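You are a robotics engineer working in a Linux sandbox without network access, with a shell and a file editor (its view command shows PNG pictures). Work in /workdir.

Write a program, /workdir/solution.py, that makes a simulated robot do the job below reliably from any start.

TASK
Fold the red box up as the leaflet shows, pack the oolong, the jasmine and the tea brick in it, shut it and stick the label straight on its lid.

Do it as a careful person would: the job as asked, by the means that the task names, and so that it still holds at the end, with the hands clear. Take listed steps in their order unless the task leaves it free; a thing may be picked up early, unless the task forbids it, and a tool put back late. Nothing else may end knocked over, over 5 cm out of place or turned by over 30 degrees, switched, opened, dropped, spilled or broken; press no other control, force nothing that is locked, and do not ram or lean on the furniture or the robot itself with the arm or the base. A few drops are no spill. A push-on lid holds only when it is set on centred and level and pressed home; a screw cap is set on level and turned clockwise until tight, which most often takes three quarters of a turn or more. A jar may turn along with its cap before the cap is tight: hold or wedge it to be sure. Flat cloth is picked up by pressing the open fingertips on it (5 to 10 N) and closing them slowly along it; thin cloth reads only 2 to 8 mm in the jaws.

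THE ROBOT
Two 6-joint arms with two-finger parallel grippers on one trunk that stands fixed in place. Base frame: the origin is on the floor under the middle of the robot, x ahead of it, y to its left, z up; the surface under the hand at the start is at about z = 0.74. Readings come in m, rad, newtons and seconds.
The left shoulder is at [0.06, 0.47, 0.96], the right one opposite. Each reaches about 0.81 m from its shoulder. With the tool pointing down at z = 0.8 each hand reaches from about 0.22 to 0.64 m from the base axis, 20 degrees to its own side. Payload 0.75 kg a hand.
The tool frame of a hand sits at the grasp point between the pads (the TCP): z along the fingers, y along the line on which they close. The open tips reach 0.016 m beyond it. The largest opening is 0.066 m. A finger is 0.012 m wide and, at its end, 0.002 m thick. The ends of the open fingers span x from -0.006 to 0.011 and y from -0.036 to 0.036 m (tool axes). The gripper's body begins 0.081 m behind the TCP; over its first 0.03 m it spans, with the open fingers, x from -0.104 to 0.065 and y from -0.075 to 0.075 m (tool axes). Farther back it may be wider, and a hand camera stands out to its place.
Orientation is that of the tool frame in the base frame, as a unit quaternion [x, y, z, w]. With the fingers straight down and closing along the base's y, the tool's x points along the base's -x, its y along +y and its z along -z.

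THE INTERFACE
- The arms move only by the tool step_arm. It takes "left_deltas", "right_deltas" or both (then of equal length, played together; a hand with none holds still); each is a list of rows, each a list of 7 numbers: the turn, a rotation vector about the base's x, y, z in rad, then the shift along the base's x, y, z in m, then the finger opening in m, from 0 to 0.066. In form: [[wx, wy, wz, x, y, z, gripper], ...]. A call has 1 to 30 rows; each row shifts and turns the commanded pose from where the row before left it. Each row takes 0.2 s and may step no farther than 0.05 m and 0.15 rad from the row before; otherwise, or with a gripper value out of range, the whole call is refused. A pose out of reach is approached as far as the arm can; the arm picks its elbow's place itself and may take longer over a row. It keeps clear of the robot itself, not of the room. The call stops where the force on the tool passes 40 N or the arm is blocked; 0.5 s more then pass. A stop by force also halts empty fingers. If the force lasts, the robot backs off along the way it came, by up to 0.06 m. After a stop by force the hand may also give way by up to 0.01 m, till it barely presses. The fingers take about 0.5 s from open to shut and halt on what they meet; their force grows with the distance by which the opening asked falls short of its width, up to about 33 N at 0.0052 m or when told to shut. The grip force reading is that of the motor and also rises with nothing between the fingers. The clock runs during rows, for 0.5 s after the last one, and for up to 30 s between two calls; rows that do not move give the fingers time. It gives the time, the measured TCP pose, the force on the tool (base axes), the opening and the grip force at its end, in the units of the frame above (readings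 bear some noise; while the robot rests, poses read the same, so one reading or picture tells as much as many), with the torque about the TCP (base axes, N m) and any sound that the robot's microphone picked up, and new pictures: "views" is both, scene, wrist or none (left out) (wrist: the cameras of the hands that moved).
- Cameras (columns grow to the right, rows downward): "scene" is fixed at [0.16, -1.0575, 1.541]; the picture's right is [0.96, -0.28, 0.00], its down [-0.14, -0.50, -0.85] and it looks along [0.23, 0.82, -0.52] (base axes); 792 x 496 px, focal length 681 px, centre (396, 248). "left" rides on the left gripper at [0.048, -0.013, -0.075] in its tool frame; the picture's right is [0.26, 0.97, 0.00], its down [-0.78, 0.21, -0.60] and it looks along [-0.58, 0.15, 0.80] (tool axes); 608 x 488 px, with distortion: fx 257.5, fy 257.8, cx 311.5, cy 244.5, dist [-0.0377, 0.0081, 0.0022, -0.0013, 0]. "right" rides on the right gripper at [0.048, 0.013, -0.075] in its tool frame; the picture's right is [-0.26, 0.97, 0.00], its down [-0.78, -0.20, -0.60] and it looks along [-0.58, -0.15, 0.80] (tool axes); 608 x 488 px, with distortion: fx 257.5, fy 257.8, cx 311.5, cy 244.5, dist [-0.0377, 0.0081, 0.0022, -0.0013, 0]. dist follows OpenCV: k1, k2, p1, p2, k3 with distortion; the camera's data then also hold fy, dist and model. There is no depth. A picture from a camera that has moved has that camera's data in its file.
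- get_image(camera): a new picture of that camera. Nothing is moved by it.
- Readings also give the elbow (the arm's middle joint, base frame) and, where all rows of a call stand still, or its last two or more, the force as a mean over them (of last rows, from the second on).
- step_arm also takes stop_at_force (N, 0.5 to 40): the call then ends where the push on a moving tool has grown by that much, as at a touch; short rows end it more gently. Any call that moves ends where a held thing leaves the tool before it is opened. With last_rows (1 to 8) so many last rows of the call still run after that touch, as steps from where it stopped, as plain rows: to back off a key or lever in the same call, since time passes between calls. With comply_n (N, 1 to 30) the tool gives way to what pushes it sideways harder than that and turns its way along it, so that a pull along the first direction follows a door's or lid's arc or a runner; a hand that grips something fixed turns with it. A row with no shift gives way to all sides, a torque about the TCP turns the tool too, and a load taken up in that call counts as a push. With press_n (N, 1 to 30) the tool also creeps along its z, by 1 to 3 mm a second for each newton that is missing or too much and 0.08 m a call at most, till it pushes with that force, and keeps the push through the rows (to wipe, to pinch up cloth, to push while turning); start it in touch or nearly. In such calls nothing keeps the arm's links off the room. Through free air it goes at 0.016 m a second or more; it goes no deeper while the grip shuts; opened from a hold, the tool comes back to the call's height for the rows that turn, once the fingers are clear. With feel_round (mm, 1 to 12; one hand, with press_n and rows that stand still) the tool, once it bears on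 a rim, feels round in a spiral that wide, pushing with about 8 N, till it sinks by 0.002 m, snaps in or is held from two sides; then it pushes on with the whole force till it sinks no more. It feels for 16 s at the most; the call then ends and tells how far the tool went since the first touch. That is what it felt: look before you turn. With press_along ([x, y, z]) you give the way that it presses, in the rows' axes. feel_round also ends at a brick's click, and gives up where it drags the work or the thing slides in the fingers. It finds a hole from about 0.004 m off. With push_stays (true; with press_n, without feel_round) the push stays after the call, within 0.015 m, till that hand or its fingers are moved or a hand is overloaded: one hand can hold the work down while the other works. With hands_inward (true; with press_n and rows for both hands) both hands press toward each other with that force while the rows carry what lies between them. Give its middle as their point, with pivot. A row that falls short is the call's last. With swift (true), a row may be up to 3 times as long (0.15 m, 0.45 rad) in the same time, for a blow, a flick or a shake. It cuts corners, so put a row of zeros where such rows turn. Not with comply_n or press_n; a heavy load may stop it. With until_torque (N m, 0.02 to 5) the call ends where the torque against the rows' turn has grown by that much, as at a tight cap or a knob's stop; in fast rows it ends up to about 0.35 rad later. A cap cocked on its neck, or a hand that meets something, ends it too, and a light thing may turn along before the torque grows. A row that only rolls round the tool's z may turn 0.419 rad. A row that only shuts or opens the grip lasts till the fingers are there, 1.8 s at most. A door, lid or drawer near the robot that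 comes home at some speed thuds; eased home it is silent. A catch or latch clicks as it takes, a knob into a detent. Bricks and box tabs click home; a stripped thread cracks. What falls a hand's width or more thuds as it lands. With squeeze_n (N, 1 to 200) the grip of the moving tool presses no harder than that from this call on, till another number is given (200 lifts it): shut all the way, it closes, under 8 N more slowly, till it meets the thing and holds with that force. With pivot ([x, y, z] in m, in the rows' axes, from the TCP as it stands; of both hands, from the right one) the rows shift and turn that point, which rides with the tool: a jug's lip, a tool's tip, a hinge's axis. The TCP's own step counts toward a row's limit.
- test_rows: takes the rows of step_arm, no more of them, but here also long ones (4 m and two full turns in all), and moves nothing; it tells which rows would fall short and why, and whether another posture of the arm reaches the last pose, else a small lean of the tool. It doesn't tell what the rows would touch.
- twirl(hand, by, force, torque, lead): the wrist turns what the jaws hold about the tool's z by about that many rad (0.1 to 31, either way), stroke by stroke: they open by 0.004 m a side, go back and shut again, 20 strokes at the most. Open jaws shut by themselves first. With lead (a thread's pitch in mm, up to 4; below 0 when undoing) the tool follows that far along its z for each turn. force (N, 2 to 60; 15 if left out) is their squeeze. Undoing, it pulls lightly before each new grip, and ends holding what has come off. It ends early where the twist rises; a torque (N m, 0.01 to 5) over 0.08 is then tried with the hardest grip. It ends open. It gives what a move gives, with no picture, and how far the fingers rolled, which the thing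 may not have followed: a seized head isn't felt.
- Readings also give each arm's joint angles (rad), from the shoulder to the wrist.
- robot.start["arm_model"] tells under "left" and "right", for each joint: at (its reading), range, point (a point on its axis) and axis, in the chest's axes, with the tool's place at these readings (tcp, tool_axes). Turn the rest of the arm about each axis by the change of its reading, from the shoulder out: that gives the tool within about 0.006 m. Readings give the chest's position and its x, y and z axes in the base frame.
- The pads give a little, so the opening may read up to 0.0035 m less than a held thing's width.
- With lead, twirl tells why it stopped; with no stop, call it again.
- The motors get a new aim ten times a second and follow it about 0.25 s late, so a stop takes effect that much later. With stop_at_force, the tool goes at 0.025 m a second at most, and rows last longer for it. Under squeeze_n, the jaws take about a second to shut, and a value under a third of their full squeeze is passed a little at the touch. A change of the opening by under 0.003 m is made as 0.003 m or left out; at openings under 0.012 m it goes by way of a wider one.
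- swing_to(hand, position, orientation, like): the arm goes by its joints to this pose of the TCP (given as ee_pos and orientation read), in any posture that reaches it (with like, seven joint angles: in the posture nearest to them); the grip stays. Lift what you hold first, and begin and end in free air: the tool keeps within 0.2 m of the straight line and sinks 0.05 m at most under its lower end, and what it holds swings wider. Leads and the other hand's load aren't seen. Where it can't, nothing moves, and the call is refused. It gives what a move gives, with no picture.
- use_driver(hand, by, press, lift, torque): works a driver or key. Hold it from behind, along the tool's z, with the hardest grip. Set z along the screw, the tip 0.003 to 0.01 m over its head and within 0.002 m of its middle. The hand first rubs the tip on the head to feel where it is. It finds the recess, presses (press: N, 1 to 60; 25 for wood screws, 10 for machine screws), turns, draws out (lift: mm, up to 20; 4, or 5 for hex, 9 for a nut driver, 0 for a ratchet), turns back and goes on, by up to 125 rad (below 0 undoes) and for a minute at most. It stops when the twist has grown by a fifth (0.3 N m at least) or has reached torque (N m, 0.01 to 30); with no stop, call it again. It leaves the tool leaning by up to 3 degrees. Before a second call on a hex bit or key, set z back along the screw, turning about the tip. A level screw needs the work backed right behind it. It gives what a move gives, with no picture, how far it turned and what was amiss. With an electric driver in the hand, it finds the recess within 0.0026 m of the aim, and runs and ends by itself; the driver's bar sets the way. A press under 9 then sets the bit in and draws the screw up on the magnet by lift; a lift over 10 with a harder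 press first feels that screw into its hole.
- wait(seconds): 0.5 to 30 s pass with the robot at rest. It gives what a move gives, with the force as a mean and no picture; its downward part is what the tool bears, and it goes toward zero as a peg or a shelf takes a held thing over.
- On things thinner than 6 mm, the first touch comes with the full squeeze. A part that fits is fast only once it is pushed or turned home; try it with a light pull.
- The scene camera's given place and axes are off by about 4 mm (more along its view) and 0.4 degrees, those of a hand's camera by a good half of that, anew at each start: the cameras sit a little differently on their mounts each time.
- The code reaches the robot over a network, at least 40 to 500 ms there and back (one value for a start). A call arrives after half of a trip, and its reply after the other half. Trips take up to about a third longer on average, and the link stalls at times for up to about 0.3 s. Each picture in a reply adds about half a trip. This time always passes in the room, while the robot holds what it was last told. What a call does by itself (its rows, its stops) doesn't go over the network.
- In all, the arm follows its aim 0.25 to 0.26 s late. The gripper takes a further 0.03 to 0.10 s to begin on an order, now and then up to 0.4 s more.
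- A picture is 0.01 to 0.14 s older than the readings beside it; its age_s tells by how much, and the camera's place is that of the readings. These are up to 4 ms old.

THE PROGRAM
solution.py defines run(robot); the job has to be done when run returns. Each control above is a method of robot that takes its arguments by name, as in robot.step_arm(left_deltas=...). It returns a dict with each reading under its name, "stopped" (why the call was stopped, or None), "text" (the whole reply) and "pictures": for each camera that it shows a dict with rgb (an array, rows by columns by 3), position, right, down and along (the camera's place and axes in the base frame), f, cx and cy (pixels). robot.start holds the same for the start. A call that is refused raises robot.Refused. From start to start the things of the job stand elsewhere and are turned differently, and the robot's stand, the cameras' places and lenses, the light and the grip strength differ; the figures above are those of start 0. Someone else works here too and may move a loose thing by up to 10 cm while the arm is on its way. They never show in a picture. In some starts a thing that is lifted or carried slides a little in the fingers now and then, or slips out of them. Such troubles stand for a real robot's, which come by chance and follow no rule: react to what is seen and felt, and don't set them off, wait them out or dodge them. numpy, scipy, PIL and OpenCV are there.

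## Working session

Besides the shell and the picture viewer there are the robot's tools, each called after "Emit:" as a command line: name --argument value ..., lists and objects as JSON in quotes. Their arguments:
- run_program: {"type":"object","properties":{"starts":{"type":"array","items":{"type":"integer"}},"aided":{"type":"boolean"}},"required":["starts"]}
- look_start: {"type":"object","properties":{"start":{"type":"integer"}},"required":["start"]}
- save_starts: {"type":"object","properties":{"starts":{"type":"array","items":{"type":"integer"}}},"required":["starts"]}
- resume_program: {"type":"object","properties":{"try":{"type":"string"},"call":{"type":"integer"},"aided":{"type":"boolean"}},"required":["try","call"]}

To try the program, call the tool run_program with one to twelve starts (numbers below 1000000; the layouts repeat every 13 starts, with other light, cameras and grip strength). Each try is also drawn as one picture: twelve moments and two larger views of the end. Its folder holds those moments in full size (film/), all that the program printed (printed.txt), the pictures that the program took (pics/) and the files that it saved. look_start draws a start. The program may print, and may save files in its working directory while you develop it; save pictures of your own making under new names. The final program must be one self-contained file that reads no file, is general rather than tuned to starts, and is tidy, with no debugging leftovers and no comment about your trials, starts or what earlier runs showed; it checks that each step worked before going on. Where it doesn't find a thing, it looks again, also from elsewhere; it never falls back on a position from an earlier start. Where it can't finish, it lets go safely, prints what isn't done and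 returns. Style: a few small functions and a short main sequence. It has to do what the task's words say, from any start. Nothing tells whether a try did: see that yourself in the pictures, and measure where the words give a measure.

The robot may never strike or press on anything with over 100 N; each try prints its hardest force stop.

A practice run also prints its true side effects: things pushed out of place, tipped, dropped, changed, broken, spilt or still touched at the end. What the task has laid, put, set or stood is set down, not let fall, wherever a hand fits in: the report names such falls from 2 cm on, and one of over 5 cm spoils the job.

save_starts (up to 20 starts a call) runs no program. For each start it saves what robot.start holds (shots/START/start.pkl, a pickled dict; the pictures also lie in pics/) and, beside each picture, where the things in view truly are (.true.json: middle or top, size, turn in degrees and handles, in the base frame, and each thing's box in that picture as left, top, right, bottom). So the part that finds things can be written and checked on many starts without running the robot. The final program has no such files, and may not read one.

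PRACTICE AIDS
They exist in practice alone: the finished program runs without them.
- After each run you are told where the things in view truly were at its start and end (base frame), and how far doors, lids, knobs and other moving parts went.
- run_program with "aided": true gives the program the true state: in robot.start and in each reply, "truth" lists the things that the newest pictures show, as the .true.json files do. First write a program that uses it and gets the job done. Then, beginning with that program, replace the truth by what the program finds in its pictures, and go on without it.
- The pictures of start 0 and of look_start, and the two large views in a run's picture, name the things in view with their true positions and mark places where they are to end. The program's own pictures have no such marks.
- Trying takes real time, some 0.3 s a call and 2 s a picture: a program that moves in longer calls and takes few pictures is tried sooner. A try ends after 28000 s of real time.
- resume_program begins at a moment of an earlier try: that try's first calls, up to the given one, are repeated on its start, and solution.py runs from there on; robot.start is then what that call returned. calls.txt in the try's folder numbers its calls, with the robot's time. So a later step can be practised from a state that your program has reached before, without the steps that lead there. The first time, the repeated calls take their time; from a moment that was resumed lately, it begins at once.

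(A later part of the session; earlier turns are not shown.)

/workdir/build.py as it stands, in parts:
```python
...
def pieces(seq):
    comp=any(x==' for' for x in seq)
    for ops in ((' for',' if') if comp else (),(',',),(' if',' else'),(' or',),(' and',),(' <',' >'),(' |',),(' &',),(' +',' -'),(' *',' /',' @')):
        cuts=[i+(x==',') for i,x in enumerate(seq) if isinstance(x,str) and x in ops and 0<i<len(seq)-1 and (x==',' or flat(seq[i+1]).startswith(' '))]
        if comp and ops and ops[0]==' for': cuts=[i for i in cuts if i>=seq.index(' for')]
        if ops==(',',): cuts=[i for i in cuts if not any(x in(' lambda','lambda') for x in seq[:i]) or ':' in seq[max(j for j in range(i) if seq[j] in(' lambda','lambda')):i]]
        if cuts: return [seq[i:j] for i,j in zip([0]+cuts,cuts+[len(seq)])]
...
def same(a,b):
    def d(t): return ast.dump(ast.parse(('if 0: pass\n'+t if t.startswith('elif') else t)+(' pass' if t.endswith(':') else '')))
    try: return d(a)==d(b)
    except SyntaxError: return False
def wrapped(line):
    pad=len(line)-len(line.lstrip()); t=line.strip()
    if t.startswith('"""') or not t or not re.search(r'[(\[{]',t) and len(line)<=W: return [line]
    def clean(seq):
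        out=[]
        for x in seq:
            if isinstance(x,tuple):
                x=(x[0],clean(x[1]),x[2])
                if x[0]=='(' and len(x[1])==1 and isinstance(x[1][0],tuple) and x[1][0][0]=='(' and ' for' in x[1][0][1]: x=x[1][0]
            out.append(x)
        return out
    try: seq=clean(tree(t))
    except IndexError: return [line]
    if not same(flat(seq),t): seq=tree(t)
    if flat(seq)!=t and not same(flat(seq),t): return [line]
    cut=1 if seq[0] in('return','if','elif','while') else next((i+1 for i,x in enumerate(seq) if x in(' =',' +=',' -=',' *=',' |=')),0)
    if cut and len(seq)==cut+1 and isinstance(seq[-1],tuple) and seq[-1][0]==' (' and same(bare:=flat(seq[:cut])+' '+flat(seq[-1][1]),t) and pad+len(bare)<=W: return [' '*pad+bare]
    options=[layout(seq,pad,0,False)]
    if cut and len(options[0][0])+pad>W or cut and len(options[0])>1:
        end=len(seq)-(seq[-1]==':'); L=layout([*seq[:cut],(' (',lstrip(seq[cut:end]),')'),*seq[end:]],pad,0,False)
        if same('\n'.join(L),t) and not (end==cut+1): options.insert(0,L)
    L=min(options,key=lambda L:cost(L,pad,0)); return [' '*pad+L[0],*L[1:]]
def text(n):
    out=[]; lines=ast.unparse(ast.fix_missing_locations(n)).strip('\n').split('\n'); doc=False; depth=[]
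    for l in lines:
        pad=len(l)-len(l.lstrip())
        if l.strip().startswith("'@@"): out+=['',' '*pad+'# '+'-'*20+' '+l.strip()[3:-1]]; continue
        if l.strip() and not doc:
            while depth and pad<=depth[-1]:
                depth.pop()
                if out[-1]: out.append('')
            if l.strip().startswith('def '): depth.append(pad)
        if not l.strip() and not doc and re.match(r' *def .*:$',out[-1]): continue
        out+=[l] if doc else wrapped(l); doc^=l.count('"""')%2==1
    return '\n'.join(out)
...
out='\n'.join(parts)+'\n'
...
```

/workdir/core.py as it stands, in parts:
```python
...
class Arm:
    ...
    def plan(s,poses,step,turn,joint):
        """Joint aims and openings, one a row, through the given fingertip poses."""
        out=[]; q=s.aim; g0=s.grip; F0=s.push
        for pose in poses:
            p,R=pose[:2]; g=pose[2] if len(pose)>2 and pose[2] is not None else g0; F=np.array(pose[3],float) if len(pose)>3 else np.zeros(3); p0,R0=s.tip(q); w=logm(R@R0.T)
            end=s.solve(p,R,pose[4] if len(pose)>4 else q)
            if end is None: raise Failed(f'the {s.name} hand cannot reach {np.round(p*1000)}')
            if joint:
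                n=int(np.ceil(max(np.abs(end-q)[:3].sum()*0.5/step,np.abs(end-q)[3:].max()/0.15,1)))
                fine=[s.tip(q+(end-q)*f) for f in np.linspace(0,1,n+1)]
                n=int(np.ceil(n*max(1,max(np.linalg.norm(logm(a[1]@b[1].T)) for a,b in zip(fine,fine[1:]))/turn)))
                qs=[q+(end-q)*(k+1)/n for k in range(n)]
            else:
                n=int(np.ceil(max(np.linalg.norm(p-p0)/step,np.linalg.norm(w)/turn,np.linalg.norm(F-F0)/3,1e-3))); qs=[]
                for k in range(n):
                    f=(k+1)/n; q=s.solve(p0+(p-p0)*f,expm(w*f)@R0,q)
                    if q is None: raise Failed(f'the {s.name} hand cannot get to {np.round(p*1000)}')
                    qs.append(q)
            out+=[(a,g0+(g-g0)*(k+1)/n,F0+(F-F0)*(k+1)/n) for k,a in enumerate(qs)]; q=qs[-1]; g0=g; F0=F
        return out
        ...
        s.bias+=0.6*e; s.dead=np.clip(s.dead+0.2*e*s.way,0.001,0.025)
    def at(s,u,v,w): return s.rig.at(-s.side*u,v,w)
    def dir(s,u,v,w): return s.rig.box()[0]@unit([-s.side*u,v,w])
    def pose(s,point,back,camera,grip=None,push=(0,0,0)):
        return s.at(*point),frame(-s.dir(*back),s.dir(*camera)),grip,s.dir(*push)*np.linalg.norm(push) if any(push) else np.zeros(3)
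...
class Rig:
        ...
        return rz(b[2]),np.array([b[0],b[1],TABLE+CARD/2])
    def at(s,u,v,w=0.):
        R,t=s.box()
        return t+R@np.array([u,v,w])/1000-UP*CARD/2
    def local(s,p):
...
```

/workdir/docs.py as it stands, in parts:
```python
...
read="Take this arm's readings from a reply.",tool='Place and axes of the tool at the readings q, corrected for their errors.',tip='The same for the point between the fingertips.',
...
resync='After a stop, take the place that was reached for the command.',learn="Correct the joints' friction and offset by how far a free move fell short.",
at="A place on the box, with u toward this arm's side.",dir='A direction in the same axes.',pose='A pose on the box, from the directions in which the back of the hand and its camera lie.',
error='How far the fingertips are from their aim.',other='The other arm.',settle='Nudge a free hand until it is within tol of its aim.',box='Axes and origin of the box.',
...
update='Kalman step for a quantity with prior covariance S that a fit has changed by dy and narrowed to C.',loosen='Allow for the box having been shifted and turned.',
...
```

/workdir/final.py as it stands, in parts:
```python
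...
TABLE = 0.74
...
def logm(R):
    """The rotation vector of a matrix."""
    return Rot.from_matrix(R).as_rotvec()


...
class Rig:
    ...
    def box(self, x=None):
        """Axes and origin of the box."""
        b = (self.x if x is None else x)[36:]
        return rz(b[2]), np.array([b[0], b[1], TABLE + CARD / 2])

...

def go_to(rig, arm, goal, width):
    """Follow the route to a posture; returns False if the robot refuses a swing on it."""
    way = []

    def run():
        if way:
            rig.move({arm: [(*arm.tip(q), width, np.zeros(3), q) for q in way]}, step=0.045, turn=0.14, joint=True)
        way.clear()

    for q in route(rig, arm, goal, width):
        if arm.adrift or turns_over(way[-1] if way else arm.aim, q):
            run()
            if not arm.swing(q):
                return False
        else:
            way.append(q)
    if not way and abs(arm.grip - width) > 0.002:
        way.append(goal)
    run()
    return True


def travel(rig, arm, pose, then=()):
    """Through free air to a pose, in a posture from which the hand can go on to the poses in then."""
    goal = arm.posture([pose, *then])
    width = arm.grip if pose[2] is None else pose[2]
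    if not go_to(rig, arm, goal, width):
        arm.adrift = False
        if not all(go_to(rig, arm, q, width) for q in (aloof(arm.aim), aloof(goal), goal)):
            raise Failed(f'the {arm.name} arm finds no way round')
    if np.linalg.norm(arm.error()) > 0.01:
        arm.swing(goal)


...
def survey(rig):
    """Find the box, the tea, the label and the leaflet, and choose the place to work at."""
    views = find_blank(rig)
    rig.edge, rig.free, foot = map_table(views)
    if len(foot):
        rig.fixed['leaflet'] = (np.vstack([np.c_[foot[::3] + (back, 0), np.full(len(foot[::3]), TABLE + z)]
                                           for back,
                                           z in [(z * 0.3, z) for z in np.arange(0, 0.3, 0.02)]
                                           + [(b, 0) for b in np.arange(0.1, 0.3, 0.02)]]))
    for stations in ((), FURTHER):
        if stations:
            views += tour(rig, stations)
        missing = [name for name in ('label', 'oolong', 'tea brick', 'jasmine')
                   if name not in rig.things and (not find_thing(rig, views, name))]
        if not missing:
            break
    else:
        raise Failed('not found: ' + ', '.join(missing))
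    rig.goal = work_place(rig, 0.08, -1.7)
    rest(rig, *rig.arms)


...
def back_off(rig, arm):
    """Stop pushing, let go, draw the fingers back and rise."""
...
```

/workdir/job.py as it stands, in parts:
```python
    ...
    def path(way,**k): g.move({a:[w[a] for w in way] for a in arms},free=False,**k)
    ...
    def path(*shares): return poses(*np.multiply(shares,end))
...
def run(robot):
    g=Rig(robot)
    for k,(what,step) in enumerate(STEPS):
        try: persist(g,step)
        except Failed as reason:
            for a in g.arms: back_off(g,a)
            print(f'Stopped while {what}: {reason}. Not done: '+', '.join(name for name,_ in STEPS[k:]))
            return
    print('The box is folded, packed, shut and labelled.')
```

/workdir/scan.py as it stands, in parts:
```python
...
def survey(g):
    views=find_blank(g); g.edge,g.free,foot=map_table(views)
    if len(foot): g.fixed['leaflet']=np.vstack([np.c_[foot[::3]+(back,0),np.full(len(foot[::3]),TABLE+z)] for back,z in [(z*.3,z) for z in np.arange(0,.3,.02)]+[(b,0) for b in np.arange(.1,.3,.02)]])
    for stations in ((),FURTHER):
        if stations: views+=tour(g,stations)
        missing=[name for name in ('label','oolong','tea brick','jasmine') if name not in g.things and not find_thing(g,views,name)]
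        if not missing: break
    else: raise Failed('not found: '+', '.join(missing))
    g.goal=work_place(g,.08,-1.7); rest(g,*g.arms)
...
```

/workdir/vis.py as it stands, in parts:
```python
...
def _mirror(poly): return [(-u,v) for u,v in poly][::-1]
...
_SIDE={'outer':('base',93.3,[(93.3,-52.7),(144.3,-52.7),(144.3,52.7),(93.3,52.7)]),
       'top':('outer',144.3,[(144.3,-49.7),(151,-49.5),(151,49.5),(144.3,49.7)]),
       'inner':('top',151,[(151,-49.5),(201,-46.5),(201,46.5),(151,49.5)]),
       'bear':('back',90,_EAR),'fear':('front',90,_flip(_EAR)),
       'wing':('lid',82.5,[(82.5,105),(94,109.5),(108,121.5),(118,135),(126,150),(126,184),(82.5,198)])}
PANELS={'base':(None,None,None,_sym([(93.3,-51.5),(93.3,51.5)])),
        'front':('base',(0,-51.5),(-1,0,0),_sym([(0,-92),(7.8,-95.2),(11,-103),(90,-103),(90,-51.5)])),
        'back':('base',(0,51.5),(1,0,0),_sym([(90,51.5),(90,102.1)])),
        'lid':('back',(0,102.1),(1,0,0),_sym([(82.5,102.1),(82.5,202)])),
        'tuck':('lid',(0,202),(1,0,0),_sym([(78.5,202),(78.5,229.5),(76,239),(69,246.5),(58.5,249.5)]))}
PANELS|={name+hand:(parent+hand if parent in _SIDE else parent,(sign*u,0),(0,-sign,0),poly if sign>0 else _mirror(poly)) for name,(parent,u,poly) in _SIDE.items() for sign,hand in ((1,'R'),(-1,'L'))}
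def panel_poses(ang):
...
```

```bash
cd /workdir && grep -n "def go_to" -A16 room.py && python3 - <<'E'
def rep(f,a,b,n=1):
    s=open(f).read(); assert s.count(a)==n,(f,a,s.count(a)); open(f,'w').write(s.replace(a,b))
rep('vis.py',"PANELS|={name+hand:(parent+hand if parent in _SIDE else parent,(sign*u,0),(0,-sign,0),poly if sign>0 else _mirror(poly)) for name,(parent,u,poly) in _SIDE.items() for sign,hand in ((1,'R'),(-1,'L'))}",
"""def _side_panels(hand,sign):
    \"\"\"The panels of the right or the left side.\"\"\"
    for name,(parent,u,poly) in _SIDE.items():
        outline=poly if sign>0 else _mirror(poly)
        yield name+hand,(parent+hand if parent in _SIDE else parent,(sign*u,0),(0,-sign,0),outline)
PANELS.update(panel for pair in zip(_side_panels('R',1),_side_panels('L',-1)) for panel in pair)""")
rep('scan.py',"    if len(foot): g.fixed['leaflet']=np.vstack([np.c_[foot[::3]+(back,0),np.full(len(foot[::3]),TABLE+z)] for back,z in [(z*.3,z) for z in np.arange(0,.3,.02)]+[(b,0) for b in np.arange(.1,.3,.02)]])",
"""    if len(foot):
        profile=[(z*.3,z) for z in np.arange(0,.3,.02)]+[(back,0) for back in np.arange(.1,.3,.02)]
        g.fixed['leaflet']=np.vstack([np.c_[foot[::3]+(back,0),np.full(len(foot[::3]),TABLE+z)] for back,z in profile])""")
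rep('core.py',"                n=int(np.ceil(n*max(1,max(np.linalg.norm(logm(a[1]@b[1].T)) for a,b in zip(fine,fine[1:]))/turn)))",
"""                widest=max(np.linalg.norm(logm(a[1]@b[1].T)) for a,b in zip(fine,fine[1:]))
                n=int(np.ceil(n*max(1,widest/turn)))""")
rep('core.py',"    def at(s,u,v,w): return s.rig.at(-s.side*u,v,w)","    def at(s,u,v,w):\n        \"\"\"A place on the box, with u toward this arm's side.\"\"\"\n        return s.rig.at(-s.side*u,v,w)")
rep('core.py',"    def at(s,u,v,w=0.):\n","    def at(s,u,v,w=0.):\n        \"\"\"The point at a place on the box.\"\"\"\n")
rep('docs.py',"at=\"A place on the box, with u toward this arm's side.\",","")
rep('job.py',"        except Failed as reason:\n            for a in g.arms: back_off(g,a)\n            print(","        except Exception as reason:\n            for a in g.arms: back_off(g,a)\n            print(")
import re
s=open('room.py').read(); i=s.index('def go_to'); j=s.index('def travel'); s=s[:i]+re.sub(r'\brun\(\)','flush()',s[i:j])+s[j:]; open('room.py','w').write(s)
rep('build.py',"        if same('\\n'.join(L),t) and not (end==cut+1): options.insert(0,L)","        if same('\\n'.join(L),t) and not (end==cut+1): options.insert(0 if pieces(seq[cut:end]) else 1,L)")
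rep('build.py',"            out.append(x)\n        return out\n    try: seq","            if isinstance(x,tuple) and x[0]==' (' and x[1][:1]==['not'] and out and out[-1] in(' and',' or') and not any(y in(' and',' or',' if') for y in x[1]): out+=[' not',*x[1][1:]]; continue\n            out.append(x)\n        return out\n    try: seq")
rep('build.py',"    out=[]; lines=ast.unparse(ast.fix_missing_locations(n))","    if isinstance(n,ast.Assign) and ast.unparse(n.targets[0])=='STEPS': return 'STEPS = (\\n'+''.join(f'    {ast.unparse(e)},\\n' for e in n.value.elts)+')'\n    out=[]; lines=ast.unparse(ast.fix_missing_locations(n))")
E
python3 build.py && diff solution.py final.py | grep '^>' | head -150; python3 - <<'E'
import sys; sys.path.insert(0,'/workdir')
import final,solution
assert list(final.PANELS.items())==list(solution.PANELS.items()); print('panels same')
E
```

```text
77:def go_to(g,a,goal,width):
78-    """Follow the route to a posture; returns False if the robot refuses a swing on it."""
79-    way=[]
80-    def run():
81-        if way: g.move({a:[(*a.tip(q),width,np.zeros(3),q) for q in way]},step=.045,turn=.14,joint=True)
82-        way.clear()
83-    for q in route(g,a,goal,width):
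84-        if a.adrift or turns_over(way[-1] if way else a.aim,q):
85-            run()
86-            if not a.swing(q): return False
87-        else: way.append(q)
88-    if not way and abs(a.grip-width)>.002: way.append(goal)
89-    run()
90-    return True
91-def travel(g,a,pose,then=()):
92-    """Through free air to a pose, in a posture from which the hand can go on to the poses in then."""
93-    goal=a.posture([pose,*then]); width=a.grip if pose[2] is None else pose[2]
2816 lines; long: []
>                 widest = max(np.linalg.norm(logm(a[1] @ b[1].T)) for a, b in zip(fine, fine[1:]))
>                 n = int(np.ceil(n * max(1, widest / turn)))
>                 n = int(np.ceil(max(np.linalg.norm(p - p0) / step, np.linalg.norm(w) / turn, np.linalg.norm(F - F0) / 3,
>                                     0.001)))
>         return min(options,
>                    key=lambda qs: np.abs(qs[0] - self.aim).sum() + 3 * (qs[0, 4] < 0)
>                    + 20 * max(0, np.abs(qs[:, [3, 5]]).max() - 2.75))[0]
>             r = self.rig.robot.swing_to(hand=self.name, position=p.tolist(),
>                                         orientation=Rot.from_matrix(R).as_quat().tolist(),
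>                                         like=np.insert(q, 2, 0).tolist())
>             why = self.call({arm: [arm.row(*p[min(i, len(p) - 1)]) for i in range(done, end)]
>                              for arm, p in plans.items()},
>                             **options)
>         """The point at a place on the box."""
>         return np.mean([(view.kind * cover(view, view.R.T @ R, (t - view.p) @ view.R, poses)).sum()
>                         / max((view.kind > 0).sum(), 200)
>                         for view in views])
> 
> 
> def _side_panels(hand, sign):
>     """The panels of the right or the left side."""
>     for name, (parent, u, poly) in _SIDE.items():
>         outline = poly if sign > 0 else _mirror(poly)
>         yield (name + hand, (parent + hand if parent in _SIDE else parent, (sign * u, 0), (0, -sign, 0), outline))
> 
> 
> PANELS.update(panel for pair in zip(_side_panels('R', 1), _side_panels('L', -1)) for panel in pair)
>     return cv2.remap(img, px[..., 0].astype(np.float32), px[..., 1].astype(np.float32), cv2.INTER_LINEAR,
>                      borderMode=cv2.BORDER_REPLICATE)
>         i = i[sample(silhouette(view, Q, N).astype(np.float32),
>                      px[i, None] + n[i, None] * np.array([2.2, 3.5, 5.0])[:, None]).max(1)
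>               < 0.3]
>     return np.stack(np.meshgrid(*[np.linspace(a, b, int((b - a) / step) + 2 if b > a else 1) for a, b in zip(lo, hi)],
>                                 indexing='ij'),
>                     -1).reshape(-1, len(lo))
>             if step not in known and not free(*step):
>         return all(gap(qa + (qb - qa) * k / n) > min(want, room[i] + growth * k, room[j] + growth * (n - k)) - 0.004
>                    for k in range(1, n))
>     def flush():
>             flush()
>     flush()
>     return min(d[:, 2].min() - 40, np.abs(d[:, 4]).min() - 10, (np.degrees(HI) - d)[:, [1, 2, 4]].min() * 1.5,
>                (d - np.degrees(LO))[:, 4].min() * 1.5, 172 - np.abs(d[:, [3, 5]]).max())
>     return np.stack(np.meshgrid(*[m + cell * np.arange(-round(h / cell), round(h / cell) + 1)
>                                   for m, h in zip(middle, half)],
>                                 indexing='ij'),
>                     -1)
>     return best_of({yaw: slide(votes, stamp([turned(C, yaw) for C in CORNERS.values()], CELL, 55))
>                     for yaw in np.radians(range(-180, 180, 5))},
>                    PLAN)
>     return spot(views, name, plan, np.abs(plan - place[:2]).max(2) < 0.02,
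>                 np.degrees(place[2]) + np.arange(-12, 13, 1.5))
>     sheet = cv2.morphologyEx(((pale > 0.55) & (PLAN[..., 0] > edge + 0.2) & (np.abs(y) < 0.4)).astype(np.uint8),
>                              cv2.MORPH_OPEN, np.ones((1, 9)))
>     return arm.pose(np.array([u, -20, z]) - (cr * low - sr * v) * width / 2, (s, 0, c), cr * v + sr * low, width / 1000,
>                     push)
>     return arm.pose(R @ [25, 230, 0] + o * 1000 + UP * 1.3 + back * away, back, np.cross(back, -R[:, 2]), grip,
>                     (0, 0, -push))
>     return arm.pose(R @ [62, 174, -1.3] + o * 1000 + UP * 1.3 + across * width / 2 + back * away, back,
>                     np.cross(across, back), width / 1000, (0, 0, -push))
>     return arm.pose(R @ [-12, 202 - inset, -1.3] + o * 1000 + UP * 1.3 + across * width / 2 + back * away, back,
>                     (1, 0, 0), width / 1000, (0, 0, -push))
>     return ear_pose(arm, v, wall, np.interp(wall, *zip(*OVER)), grip, away, (0, 0, -push), 34 if v > 0 else 27,
>                     (116, 84))
>         wood = mosaic(views, 'wood',
>                       place[:2] + turned(grid((-0.03, -0.09), (0.03, 0.09), 0.06), place[2]).reshape(3, -1, 2))[0]
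>         profile = [(z * 0.3, z) for z in np.arange(0, 0.3, 0.02)] + [(back, 0) for back in np.arange(0.1, 0.3, 0.02)]
>         rig.fixed['leaflet'] = np.vstack([np.c_[foot[::3] + (back, 0), np.full(len(foot[::3]), TABLE + z)]
>                                           for back, z in profile])
>                    if name not in rig.things and not find_thing(rig, views, name)]
>         around = sorted(rig.x[36:] + grid((-0.11, -0.11, -0.4), (0.11, 0.11, 0.4), 0.03)[::9],
>                         key=lambda b: -rig.match(views, b, rig.ang))
> WORK_ZONE = np.vstack([grid((-0.345, -0.065), (0.345, 0.065), 0.02), grid((-0.28, -0.135), (0.28, 0.145), 0.02),
>                        grid((-0.14, 0.14), (0.14, 0.25), 0.02)])
>         gone = inside and not in_place(rig, rig.other(arm))
>     if gone or (inside and not in_place(rig, rig.other(arm))):
>     margin = np.minimum.reduce([0.14 - np.abs(reach - 0.38),
>                                 nearest(places, zone) - 0.022 - np.hypot(*SIZE[name][:2]) / 2,
>                                 nearest(places, crowd) - 0.06])
>     if clear_away(rig,
>                   np.vstack([box[:2] + turned(grid((-0.27, -0.08), (0.27, 0.08), 0.02), box[2])
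>                              for box in between(rig.x[36:], rig.goal)])):
>     _, _, ang = max((rig.search(views, rig.x[36:], {'lid': 10}, 0.004, {'lid': lid}) for lid in (50, 70, 90)),
>                     key=lambda found: found[0])
>     white = cv2.morphologyEx((sample(view.shades['pale'], view.project(points)) > 153).astype(np.uint8), cv2.MORPH_OPEN,
>                              np.ones((2, 2)))
>     outline = max(cv2.findContours(white, cv2.RETR_EXTERNAL, cv2.CHAIN_APPROX_NONE)[0], key=cv2.contourArea,
>                   default=None)
>     way = poses(max((16, 24, 32),
>                     key=lambda pitch: min(merit(arm, poses(pitch), np.zeros((0, 3)), 0.03), 14) - pitch / 10))
> STEPS = (
>     ('finding the things', survey),
>     ('placing the blank', place_blank),
>     ('creasing the flaps', crease_flaps),
>     ('raising the long walls', raise_walls),
>     ('folding the ears in', fold_ears),
>     ('rolling the side walls in', fold_sides),
>     ('packing the tea', pack_tea),
>     ('folding the flaps of the lid', fold_flaps),
>     ('shutting the lid', shut_lid),
>     ('sticking the label on', stick_label),
> )
>         except Exception as reason:
panels same
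```

```bash
cd /workdir && cp final.py solution.py
```

```text
(no output)
```

Emit:
run_program --starts '[124,125,126,127,128,129,130,131,132,133,134,135]' --aided false

```text
start 124: the program ran to its end; ended at 1519 s after 813 calls; force stops 0; side effects: none; picture: runs/114_start124/film.png
truly, at the start (base frame, m): red box middle [0.358, -0.025, 0.741], turned -88.0 degrees; oolong middle [0.382, 0.275, 0.758], turned -54.0 degrees; red box inside top [0.362, -0.025, 0.743], turned -88.0 degrees; jasmine middle [0.301, 0.354, 0.758], turned 36.0 degrees; tea brick middle [0.54, 0.345, 0.751], turned 130.0 degrees; label middle [0.579, -0.317, 0.815], turned -82.0 degrees; red box left inner wall middle [0.35, 0.15, 0.741], turned to 0.0 degrees (shut 90.0, open 0.0); red box left wall top middle [0.352, 0.122, 0.741], turned to -0.0 degrees (shut 90.0, open 0.0); red box left outer wall middle [0.353, 0.094, 0.741], turned to -0.0 degrees (shut 90.0, open 0.0); red box left back ear middle [0.429, 0.09, 0.741], turned to 0.0 degrees (shut 90.0, open 0.0); red box front wall middle [0.281, -0.029, 0.741], turned to 0.0 degrees (shut 90.0, open 0.0); red box left front ear middle [0.278, 0.084, 0.741], turned to -0.0 degrees (shut 90.0, open 0.0); red box left lid wing middle [0.507, 0.081, 0.741], turned to 0.0 degrees (shut 90.0, open 0.0); red box right front ear middle [0.287, -0.141, 0.741], turned to -0.0 degrees (shut 90.0, open 0.0); red box right outer wall middle [0.363, -0.144, 0.741], turned to -0.0 degrees (shut 90.0, open 0.0); red box back wall middle [0.435, -0.022, 0.741], turned to -0.0 degrees (shut 90.0, open 0.0)
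truly, at the end (base frame, m): red box middle [0.355, 0.037, 0.741], turned -97.0 degrees; label middle [0.352, 0.016, 0.792], turned -97.0 degrees; red box left wall top middle [0.366, 0.126, 0.792], turned to 93.2 degrees (shut 90.0, open 0.0); red box right wall top middle [0.344, -0.053, 0.792], turned to 91.6 degrees (shut 90.0, open 0.0); red box left outer wall middle [0.367, 0.129, 0.767], turned to 89.5 degrees (shut 90.0, open 0.0); red box left lid wing middle [0.365, 0.115, 0.772], turned to 98.2 degrees (shut 90.0, open 0.0); red box left inner wall middle [0.366, 0.122, 0.767], turned to 85.9 degrees (shut 90.0, open 0.0); red box right outer wall middle [0.343, -0.056, 0.767], turned to 89.4 degrees (shut 90.0, open 0.0); red box right lid wing middle [0.345, -0.042, 0.772], turned to 97.3 degrees (shut 90.0, open 0.0); red box right inner wall middle [0.344, -0.049, 0.768], turned to 87.6 degrees (shut 90.0, open 0.0); red box lid middle [0.355, 0.037, 0.79], turned to 91.5 degrees (shut 90.0, open 0.0); red box front wall middle [0.303, 0.043, 0.767], turned to 89.3 degrees (shut 90.0, open 0.0); red box tuck flap middle [0.306, 0.043, 0.766], turned to 88.0 degrees (shut 90.0, open 0.0); red box back wall middle [0.405, 0.03, 0.767], turned to 91.2 degrees (shut 90.0, open 0.0); label feeder middle [0.638, -0.309, 0.777], turned -82.0 degrees
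truly, parts that move: red box left inner wall turns from 90 (shut) to 0 (open) degrees: 0 at the start, 0 to 139.4 on the way, 85.9 at the end; red box left wall top turns from 90 (shut) to 0 (open) degrees: -0 at the start, -0.2 to 94.5 on the way, 93.2 at the end; red box left outer wall turns from 90 (shut) to 0 (open) degrees: -0 at the start, -0.3 to 90.7 on the way, 89.5 at the end; red box left back ear turns from 90 (shut) to 0 (open) degrees: 0 at the start, -25.2 to 153.6 on the way, 89.4 at the end; red box front wall turns from 90 (shut) to 0 (open) degrees: 0 at the start, 0 to 144.1 on the way, 89.3 at the end; red box left front ear turns from 90 (shut) to 0 (open) degrees: -0 at the start, -22.7 to 162.7 on the way, 89.4 at the end; red box left lid wing turns from 90 (shut) to 0 (open) degrees: 0 at the start, 0 to 166.5 on the way, 98.2 at the end; red box right front ear turns from 90 (shut) to 0 (open) degrees: -0 at the start, -9.5 to 156.2 on the way, 89.4 at the end
The box is folded, packed, shut and labelled.

start 125: the program ran to its end; ended at 1462 s after 742 calls; force stops 0; side effects: none; picture: runs/114_start125/film.png
truly, at the start (base frame, m): red box middle [0.363, -0.003, 0.741], turned -110.0 degrees; oolong middle [0.508, 0.218, 0.758], turned 58.0 degrees; red box inside top [0.366, -0.004, 0.743], turned -110.0 degrees; jasmine middle [0.321, 0.251, 0.758], turned -99.0 degrees; tea brick middle [0.6, 0.332, 0.751], turned -95.0 degrees; label middle [0.375, -0.329, 0.815], turned -101.0 degrees; red box right outer wall middle [0.321, -0.114, 0.741], turned to -0.0 degrees (shut 90.0, open 0.0); red box right back ear middle [0.394, -0.134, 0.741], turned to 0.0 degrees (shut 90.0, open 0.0); red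 box right wall top middle [0.311, -0.141, 0.741], turned to -0.0 degrees (shut 90.0, open 0.0); red box back wall middle [0.435, -0.03, 0.741], turned to -0.0 degrees (shut 90.0, open 0.0); red box right front ear middle [0.253, -0.081, 0.741], turned to -0.0 degrees (shut 90.0, open 0.0); red box front wall middle [0.291, 0.024, 0.741], turned to 0.0 degrees (shut 90.0, open 0.0); red box right inner wall middle [0.301, -0.167, 0.741], turned to 0.0 degrees (shut 90.0, open 0.0); red box right lid wing middle [0.471, -0.15, 0.741], turned to 0.0 degrees (shut 90.0, open 0.0); red box lid middle [0.506, -0.056, 0.741], turned to -0.0 degrees (shut 90.0, open 0.0); red box left outer wall middle [0.404, 0.109, 0.741], turned to -0.0 degrees (shut 90.0, open 0.0)
truly, at the end (base frame, m): red box middle [0.362, 0.058, 0.741], turned -96.0 degrees; label middle [0.361, 0.036, 0.792], turned -97.0 degrees; red box left wall top middle [0.372, 0.147, 0.792], turned to 92.0 degrees (shut 90.0, open 0.0); red box right wall top middle [0.352, -0.032, 0.792], turned to 92.0 degrees (shut 90.0, open 0.0); red box left outer wall middle [0.372, 0.151, 0.767], turned to 89.4 degrees (shut 90.0, open 0.0); red box left inner wall middle [0.372, 0.144, 0.768], turned to 87.2 degrees (shut 90.0, open 0.0); red box right outer wall middle [0.351, -0.035, 0.767], turned to 89.4 degrees (shut 90.0, open 0.0); red box right lid wing middle [0.353, -0.021, 0.772], turned to 98.0 degrees (shut 90.0, open 0.0); red box right inner wall middle [0.352, -0.028, 0.768], turned to 87.2 degrees (shut 90.0, open 0.0); red box lid middle [0.362, 0.058, 0.79], turned to 91.5 degrees (shut 90.0, open 0.0); red box front wall middle [0.31, 0.064, 0.767], turned to 89.3 degrees (shut 90.0, open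 0.0); red box tuck flap middle [0.313, 0.063, 0.766], turned to 88.0 degrees (shut 90.0, open 0.0); red box back wall middle [0.413, 0.052, 0.767], turned to 91.2 degrees (shut 90.0, open 0.0); label feeder middle [0.434, -0.341, 0.777], turned -101.0 degrees
truly, parts that move: red box right outer wall turns from 90 (shut) to 0 (open) degrees: -0 at the start, -0.3 to 90.6 on the way, 89.4 at the end; red box right back ear turns from 90 (shut) to 0 (open) degrees: 0 at the start, -1.2 to 155.3 on the way, 89.4 at the end; red box right wall top turns from 90 (shut) to 0 (open) degrees: -0 at the start, -0.8 to 93.8 on the way, 92 at the end; red box back wall turns from 90 (shut) to 0 (open) degrees: -0 at the start, -0 to 142 on the way, 91.2 at the end; red box right front ear turns from 90 (shut) to 0 (open) degrees: -0 at the start, -8.8 to 149 on the way, 89.4 at the end; red box front wall turns from 90 (shut) to 0 (open) degrees: 0 at the start, 0 to 143.6 on the way, 89.3 at the end; red box right inner wall turns from 90 (shut) to 0 (open) degrees: 0 at the start, 0 to 136.7 on the way, 87.2 at the end; red box right lid wing turns from 90 (shut) to 0 (open) degrees: 0 at the start, 0 to 167.7 on the way, 98 at the end
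The box is folded, packed, shut and labelled.

start 126: the program ran to its end; ended at 1372 s after 771 calls; force stops 0; side effects: none; picture: runs/114_start126/film.png
truly, at the start (base frame, m): red box middle [0.361, 0.004, 0.741], turned -82.0 degrees; oolong middle [0.596, 0.235, 0.758], turned 51.0 degrees; red box inside top [0.365, 0.005, 0.743], turned -82.0 degrees; jasmine middle [0.428, 0.216, 0.758], turned -179.0 degrees; tea brick middle [0.387, 0.296, 0.751], turned -46.0 degrees; label middle [0.458, -0.344, 0.815], turned -102.0 degrees; red box right front ear middle [0.3, -0.117, 0.741], turned to -0.0 degrees (shut 90.0, open 0.0); red box right outer wall middle [0.376, -0.114, 0.741], turned to -0.0 degrees (shut 90.0, open 0.0); red box right wall top middle [0.38, -0.142, 0.741], turned to -0.0 degrees (shut 90.0, open 0.0); red box right inner wall middle [0.384, -0.17, 0.741], turned to 0.0 degrees (shut 90.0, open 0.0); red box right back ear middle [0.45, -0.097, 0.741], turned to 0.0 degrees (shut 90.0, open 0.0); red box front wall middle [0.285, -0.006, 0.741], turned to 0.0 degrees (shut 90.0, open 0.0); red box left inner wall middle [0.337, 0.179, 0.741], turned to 0.0 degrees (shut 90.0, open 0.0); red box back wall middle [0.437, 0.015, 0.741], turned to -0.0 degrees (shut 90.0, open 0.0); red box left wall top middle [0.341, 0.151, 0.741], turned to 0.0 degrees (shut 90.0, open 0.0); red box left outer wall middle [0.345, 0.122, 0.741], turned to -0.0 degrees (shut 90.0, open 0.0)
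truly, at the end (base frame, m): red box middle [0.361, 0.038, 0.741], turned -98.0 degrees; label middle [0.359, 0.015, 0.792], turned -98.0 degrees; red box left wall top middle [0.373, 0.127, 0.792], turned to 92.3 degrees (shut 90.0, open 0.0); red box right wall top middle [0.349, -0.052, 0.793], turned to 89.0 degrees (shut 90.0, open 0.0); red box left outer wall middle [0.374, 0.13, 0.767], turned to 89.5 degrees (shut 90.0, open 0.0); red box left inner wall middle [0.373, 0.123, 0.768], turned to 86.9 degrees (shut 90.0, open 0.0); red box right outer wall middle [0.349, -0.055, 0.767], turned to 89.4 degrees (shut 90.0, open 0.0); red box right inner wall middle [0.35, -0.048, 0.768], turned to 90.2 degrees (shut 90.0, open 0.0); red box right lid wing middle [0.351, -0.041, 0.772], turned to 97.5 degrees (shut 90.0, open 0.0); red box lid middle [0.362, 0.037, 0.79], turned to 91.5 degrees (shut 90.0, open 0.0); red box front wall middle [0.31, 0.044, 0.767], turned to 89.3 degrees (shut 90.0, open 0.0); red box tuck flap middle [0.313, 0.044, 0.766], turned to 88.0 degrees (shut 90.0, open 0.0); red box back wall middle [0.412, 0.031, 0.767], turned to 91.2 degrees (shut 90.0, open 0.0); label feeder middle [0.517, -0.356, 0.777], turned -102.0 degrees
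truly, parts that move: red box right front ear turns from 90 (shut) to 0 (open) degrees: -0 at the start, -8.5 to 147.4 on the way, 89.4 at the end; red box right outer wall turns from 90 (shut) to 0 (open) degrees: -0 at the start, -0.3 to 90.7 on the way, 89.4 at the end; red box right wall top turns from 90 (shut) to 0 (open) degrees: -0 at the start, -0 to 90.7 on the way, 89 at the end; red box right inner wall turns from 90 (shut) to 0 (open) degrees: 0 at the start, 0 to 137.7 on the way, 90.2 at the end; red box right back ear turns from 90 (shut) to 0 (open) degrees: 0 at the start, -1.2 to 156.5 on the way, 89.4 at the end; red box front wall turns from 90 (shut) to 0 (open) degrees: 0 at the start, 0 to 143.5 on the way, 89.3 at the end; red box left inner wall turns from 90 (shut) to 0 (open) degrees: 0 at the start, 0 to 138.7 on the way, 86.9 at the end; red box back wall turns from 90 (shut) to 0 (open) degrees: -0 at the start, -0 to 142.7 on the way, 91.2 at the end
The box is folded, packed, shut and labelled.

start 127: the program ran to its end; ended at 1320 s after 744 calls; force stops 0; side effects: none; picture: runs/114_start127/film.png
truly, at the start (base frame, m): red box middle [0.317, 0.039, 0.741], turned -82.0 degrees; oolong middle [0.376, 0.299, 0.758], turned -39.0 degrees; red box inside top [0.321, 0.039, 0.743], turned -82.0 degrees; jasmine middle [0.383, 0.223, 0.758], turned -168.0 degrees; tea brick middle [0.476, 0.272, 0.751], turned -153.0 degrees; label middle [0.469, -0.386, 0.815], turned -66.0 degrees; red box left inner wall middle [0.293, 0.213, 0.741], turned to 0.0 degrees (shut 90.0, open 0.0); red box left wall top middle [0.297, 0.185, 0.741], turned to -0.0 degrees (shut 90.0, open 0.0); red box left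 back ear middle [0.377, 0.16, 0.741], turned to 0.0 degrees (shut 90.0, open 0.0); red box left outer wall middle [0.301, 0.156, 0.741], turned to -0.0 degrees (shut 90.0, open 0.0); red box left lid wing middle [0.455, 0.159, 0.741], turned to 0.0 degrees (shut 90.0, open 0.0); red box left front ear middle [0.227, 0.139, 0.741], turned to -0.0 degrees (shut 90.0, open 0.0); red box right front ear middle [0.258, -0.083, 0.741], turned to -0.0 degrees (shut 90.0, open 0.0); red box back wall middle [0.394, 0.049, 0.741], turned to -0.0 degrees (shut 90.0, open 0.0); red box right outer wall middle [0.334, -0.079, 0.741], turned to -0.0 degrees (shut 90.0, open 0.0); red box right wall top middle [0.338, -0.108, 0.741], turned to -0.0 degrees (shut 90.0, open 0.0)
truly, at the end (base frame, m): red box middle [0.353, 0.035, 0.741], turned -96.0 degrees; label middle [0.348, 0.017, 0.792], turned -94.0 degrees; red box left wall top middle [0.362, 0.125, 0.792], turned to 91.9 degrees (shut 90.0, open 0.0); red box right wall top middle [0.344, -0.054, 0.792], turned to 91.6 degrees (shut 90.0, open 0.0); red box left outer wall middle [0.363, 0.128, 0.767], turned to 89.4 degrees (shut 90.0, open 0.0); red box left inner wall middle [0.362, 0.121, 0.768], turned to 87.3 degrees (shut 90.0, open 0.0); red box right outer wall middle [0.343, -0.058, 0.767], turned to 89.4 degrees (shut 90.0, open 0.0); red box right lid wing middle [0.345, -0.044, 0.772], turned to 97.0 degrees (shut 90.0, open 0.0); red box right inner wall middle [0.344, -0.051, 0.768], turned to 87.6 degrees (shut 90.0, open 0.0); red box lid middle [0.354, 0.035, 0.79], turned to 91.5 degrees (shut 90.0, open 0.0); red box front wall middle [0.301, 0.041, 0.767], turned to 89.3 degrees (shut 90.0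, open 0.0); red box tuck flap middle [0.304, 0.04, 0.766], turned to 88.0 degrees (shut 90.0, open 0.0); red box back wall middle [0.404, 0.03, 0.767], turned to 91.2 degrees (shut 90.0, open 0.0); label feeder middle [0.524, -0.362, 0.777], turned -66.0 degrees
truly, parts that move: red box left inner wall turns from 90 (shut) to 0 (open) degrees: 0 at the start, 0 to 138.8 on the way, 87.3 at the end; red box left wall top turns from 90 (shut) to 0 (open) degrees: -0 at the start, -0.7 to 93.2 on the way, 91.9 at the end; red box left back ear turns from 90 (shut) to 0 (open) degrees: 0 at the start, -24.9 to 154.2 on the way, 89.4 at the end; red box left outer wall turns from 90 (shut) to 0 (open) degrees: -0 at the start, -0.3 to 90.6 on the way, 89.4 at the end; red box left lid wing turns from 90 (shut) to 0 (open) degrees: 0 at the start, -1 to 166.5 on the way, 98.9 at the end; red box left front ear turns from 90 (shut) to 0 (open) degrees: -0 at the start, -22 to 157.3 on the way, 89.4 at the end; red box right front ear turns from 90 (shut) to 0 (open) degrees: -0 at the start, -9.2 to 151.8 on the way, 89.4 at the end; red box back wall turns from 90 (shut) to 0 (open) degrees: -0 at the start, -0 to 143.9 on the way, 91.2 at the end
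The box is folded, packed, shut and labelled.

start 128: the program ran to its end; ended at 1384 s after 791 calls; force stops 0; side effects: none; picture: runs/114_start128/film.png
truly, at the start (base frame, m): red box middle [0.38, -0.067, 0.741], turned 26.0 degrees; oolong middle [0.306, 0.324, 0.758], turned 20.0 degrees; red box inside top [0.379, -0.064, 0.743], turned 26.0 degrees; jasmine middle [0.475, 0.331, 0.758], turned 146.0 degrees; tea brick middle [0.558, 0.226, 0.751], turned -18.0 degrees; label middle [0.585, -0.353, 0.815], turned -51.0 degrees; red box left outer wall middle [0.274, -0.12, 0.741], turned to -0.0 degrees (shut 90.0, open 0.0); red box left front ear middle [0.314, -0.185, 0.741], turned to -0.0 degrees (shut 90.0, open 0.0); red box front wall middle [0.415, -0.136, 0.741], turned to 0.0 degrees (shut 90.0, open 0.0); red box left wall top middle [0.248, -0.133, 0.741], turned to -0.0 degrees (shut 90.0, open 0.0); red box left back ear middle [0.246, -0.05, 0.741], turned to 0.0 degrees (shut 90.0, open 0.0); red box left inner wall middle [0.223, -0.146, 0.741], turned to -0.0 degrees (shut 90.0, open 0.0); red box back wall middle [0.346, 0.002, 0.741], turned to -0.0 degrees (shut 90.0, open 0.0); red box right lid wing middle [0.402, 0.115, 0.741], turned to 0.0 degrees (shut 90.0, open 0.0); red box left lid wing middle [0.222, 0.025, 0.741], turned to 0.0 degrees (shut 90.0, open 0.0); red box right front ear middle [0.515, -0.085, 0.741], turned to -0.0 degrees (shut 90.0, open 0.0)
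truly, at the end (base frame, m): red box middle [0.362, 0.037, 0.741], turned -96.0 degrees; label middle [0.36, 0.014, 0.792], turned -96.0 degrees; red box left wall top middle [0.371, 0.126, 0.792], turned to 92.5 degrees (shut 90.0, open 0.0); red box right wall top middle [0.352, -0.053, 0.792], turned to 91.8 degrees (shut 90.0, open 0.0); red box left outer wall middle [0.372, 0.13, 0.767], turned to 89.5 degrees (shut 90.0, open 0.0); red box left inner wall middle [0.371, 0.123, 0.768], turned to 86.7 degrees (shut 90.0, open 0.0); red box right outer wall middle [0.352, -0.056, 0.767], turned to 89.4 degrees (shut 90.0, open 0.0); red box right lid wing middle [0.354, -0.043, 0.772], turned to 97.3 degrees (shut 90.0, open 0.0); red box right inner wall middle [0.353, -0.049, 0.768], turned to 87.4 degrees (shut 90.0, open 0.0); red box lid middle [0.362, 0.037, 0.79], turned to 91.5 degrees (shut 90.0, open 0.0); red box front wall middle [0.31, 0.042, 0.767], turned to 89.3 degrees (shut 90.0, open 0.0); red box tuck flap middle [0.313, 0.042, 0.766], turned to 88.0 degrees (shut 90.0, open 0.0); red box back wall middle [0.412, 0.031, 0.767], turned to 91.2 degrees (shut 90.0, open 0.0); label feeder middle [0.632, -0.315, 0.777], turned -51.0 degrees
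truly, parts that move: red box left outer wall turns from 90 (shut) to 0 (open) degrees: -0 at the start, -0.3 to 90.7 on the way, 89.5 at the end; red box left front ear turns from 90 (shut) to 0 (open) degrees: -0 at the start, -22.9 to 159.3 on the way, 89.4 at the end; red box front wall turns from 90 (shut) to 0 (open) degrees: 0 at the start, 0 to 144 on the way, 89.3 at the end; red box left wall top turns from 90 (shut) to 0 (open) degrees: -0 at the start, -0.3 to 93.6 on the way, 92.5 at the end; red box left back ear turns from 90 (shut) to 0 (open) degrees: 0 at the start, -24.9 to 153.5 on the way, 89.4 at the end; red box left inner wall turns from 90 (shut) to 0 (open) degrees: -0 at the start, -0 to 136.2 on the way, 86.7 at the end; red box back wall turns from 90 (shut) to 0 (open) degrees: -0 at the start, -0.3 to 142.9 on the way, 91.2 at the end; red box right lid wing turns from 90 (shut) to 0 (open) degrees: 0 at the start, 0 to 163.6 on the way, 97.3 at the end
The box is folded, packed, shut and labelled.

start 129: the program ran to its end; ended at 1384 s after 766 calls; force stops 0; side effects: none; picture: runs/114_start129/film.png
truly, at the start (base frame, m): red box middle [0.42, -0.083, 0.741], turned -19.0 degrees; oolong middle [0.26, 0.246, 0.758], turned -57.0 degrees; red box inside top [0.421, -0.079, 0.743], turned -19.0 degrees; jasmine middle [0.515, 0.357, 0.758], turned -169.0 degrees; tea brick middle [0.478, 0.233, 0.751], turned 32.0 degrees; label middle [0.432, -0.377, 0.815], turned -62.0 degrees; red box tuck flap middle [0.494, 0.129, 0.741], turned to -0.0 degrees (shut 90.0, open 0.0); red box left front ear middle [0.289, -0.117, 0.741], turned to -0.0 degrees (shut 90.0, open 0.0); red box left outer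 wall middle [0.308, -0.044, 0.741], turned to -0.0 degrees (shut 90.0, open 0.0); red box front wall middle [0.395, -0.155, 0.741], turned to 0.0 degrees (shut 90.0, open 0.0); red box left lid wing middle [0.376, 0.095, 0.741], turned to 0.0 degrees (shut 90.0, open 0.0); red box left wall top middle [0.28, -0.034, 0.741], turned to -0.0 degrees (shut 90.0, open 0.0); red box left inner wall middle [0.254, -0.025, 0.741], turned to 0.0 degrees (shut 90.0, open 0.0); red box left back ear middle [0.339, 0.026, 0.741], turned to 0.0 degrees (shut 90.0, open 0.0); red box lid middle [0.47, 0.062, 0.741], turned to -0.0 degrees (shut 90.0, open 0.0); red box back wall middle [0.445, -0.01, 0.741], turned to -0.0 degrees (shut 90.0, open 0.0)
truly, at the end (base frame, m): red box middle [0.357, 0.033, 0.741], turned -96.0 degrees; label middle [0.354, 0.014, 0.792], turned -96.0 degrees; red box left wall top middle [0.366, 0.123, 0.792], turned to 92.5 degrees (shut 90.0, open 0.0); red box right wall top middle [0.348, -0.057, 0.792], turned to 91.6 degrees (shut 90.0, open 0.0); red box left outer wall middle [0.367, 0.126, 0.767], turned to 89.5 degrees (shut 90.0, open 0.0); red box left inner wall middle [0.366, 0.119, 0.768], turned to 86.7 degrees (shut 90.0, open 0.0); red box right outer wall middle [0.347, -0.06, 0.767], turned to 89.4 degrees (shut 90.0, open 0.0); red box right lid wing middle [0.349, -0.046, 0.772], turned to 96.9 degrees (shut 90.0, open 0.0); red box right inner wall middle [0.348, -0.053, 0.768], turned to 87.6 degrees (shut 90.0, open 0.0); red box lid middle [0.357, 0.033, 0.79], turned to 91.5 degrees (shut 90.0, open 0.0); red box front wall middle [0.305, 0.038, 0.767], turned to 89.3 degrees (shut 90.0, open 0.0); red box tuck flap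 middle [0.308, 0.038, 0.766], turned to 88.0 degrees (shut 90.0, open 0.0); red box back wall middle [0.408, 0.028, 0.767], turned to 91.2 degrees (shut 90.0, open 0.0); label feeder middle [0.485, -0.349, 0.777], turned -62.0 degrees
truly, parts that move: red box tuck flap turns from 90 (shut) to 0 (open) degrees: -0 at the start, -0 to 124.3 on the way, 88 at the end; red box left front ear turns from 90 (shut) to 0 (open) degrees: -0 at the start, -20.6 to 166.7 on the way, 89.4 at the end; red box left outer wall turns from 90 (shut) to 0 (open) degrees: -0 at the start, -0.3 to 90.8 on the way, 89.5 at the end; red box front wall turns from 90 (shut) to 0 (open) degrees: 0 at the start, 0 to 142.5 on the way, 89.3 at the end; red box left lid wing turns from 90 (shut) to 0 (open) degrees: 0 at the start, 0 to 167.3 on the way, 98.8 at the end; red box left wall top turns from 90 (shut) to 0 (open) degrees: -0 at the start, -0 to 93.9 on the way, 92.5 at the end; red box left inner wall turns from 90 (shut) to 0 (open) degrees: 0 at the start, 0 to 134.6 on the way, 86.7 at the end; red box left back ear turns from 90 (shut) to 0 (open) degrees: 0 at the start, -24.3 to 149 on the way, 89.4 at the end
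The box is folded, packed, shut and labelled.

start 130: the program ran to its end; ended at 1453 s after 736 calls; force stops 0; side effects: none; picture: runs/114_start130/film.png
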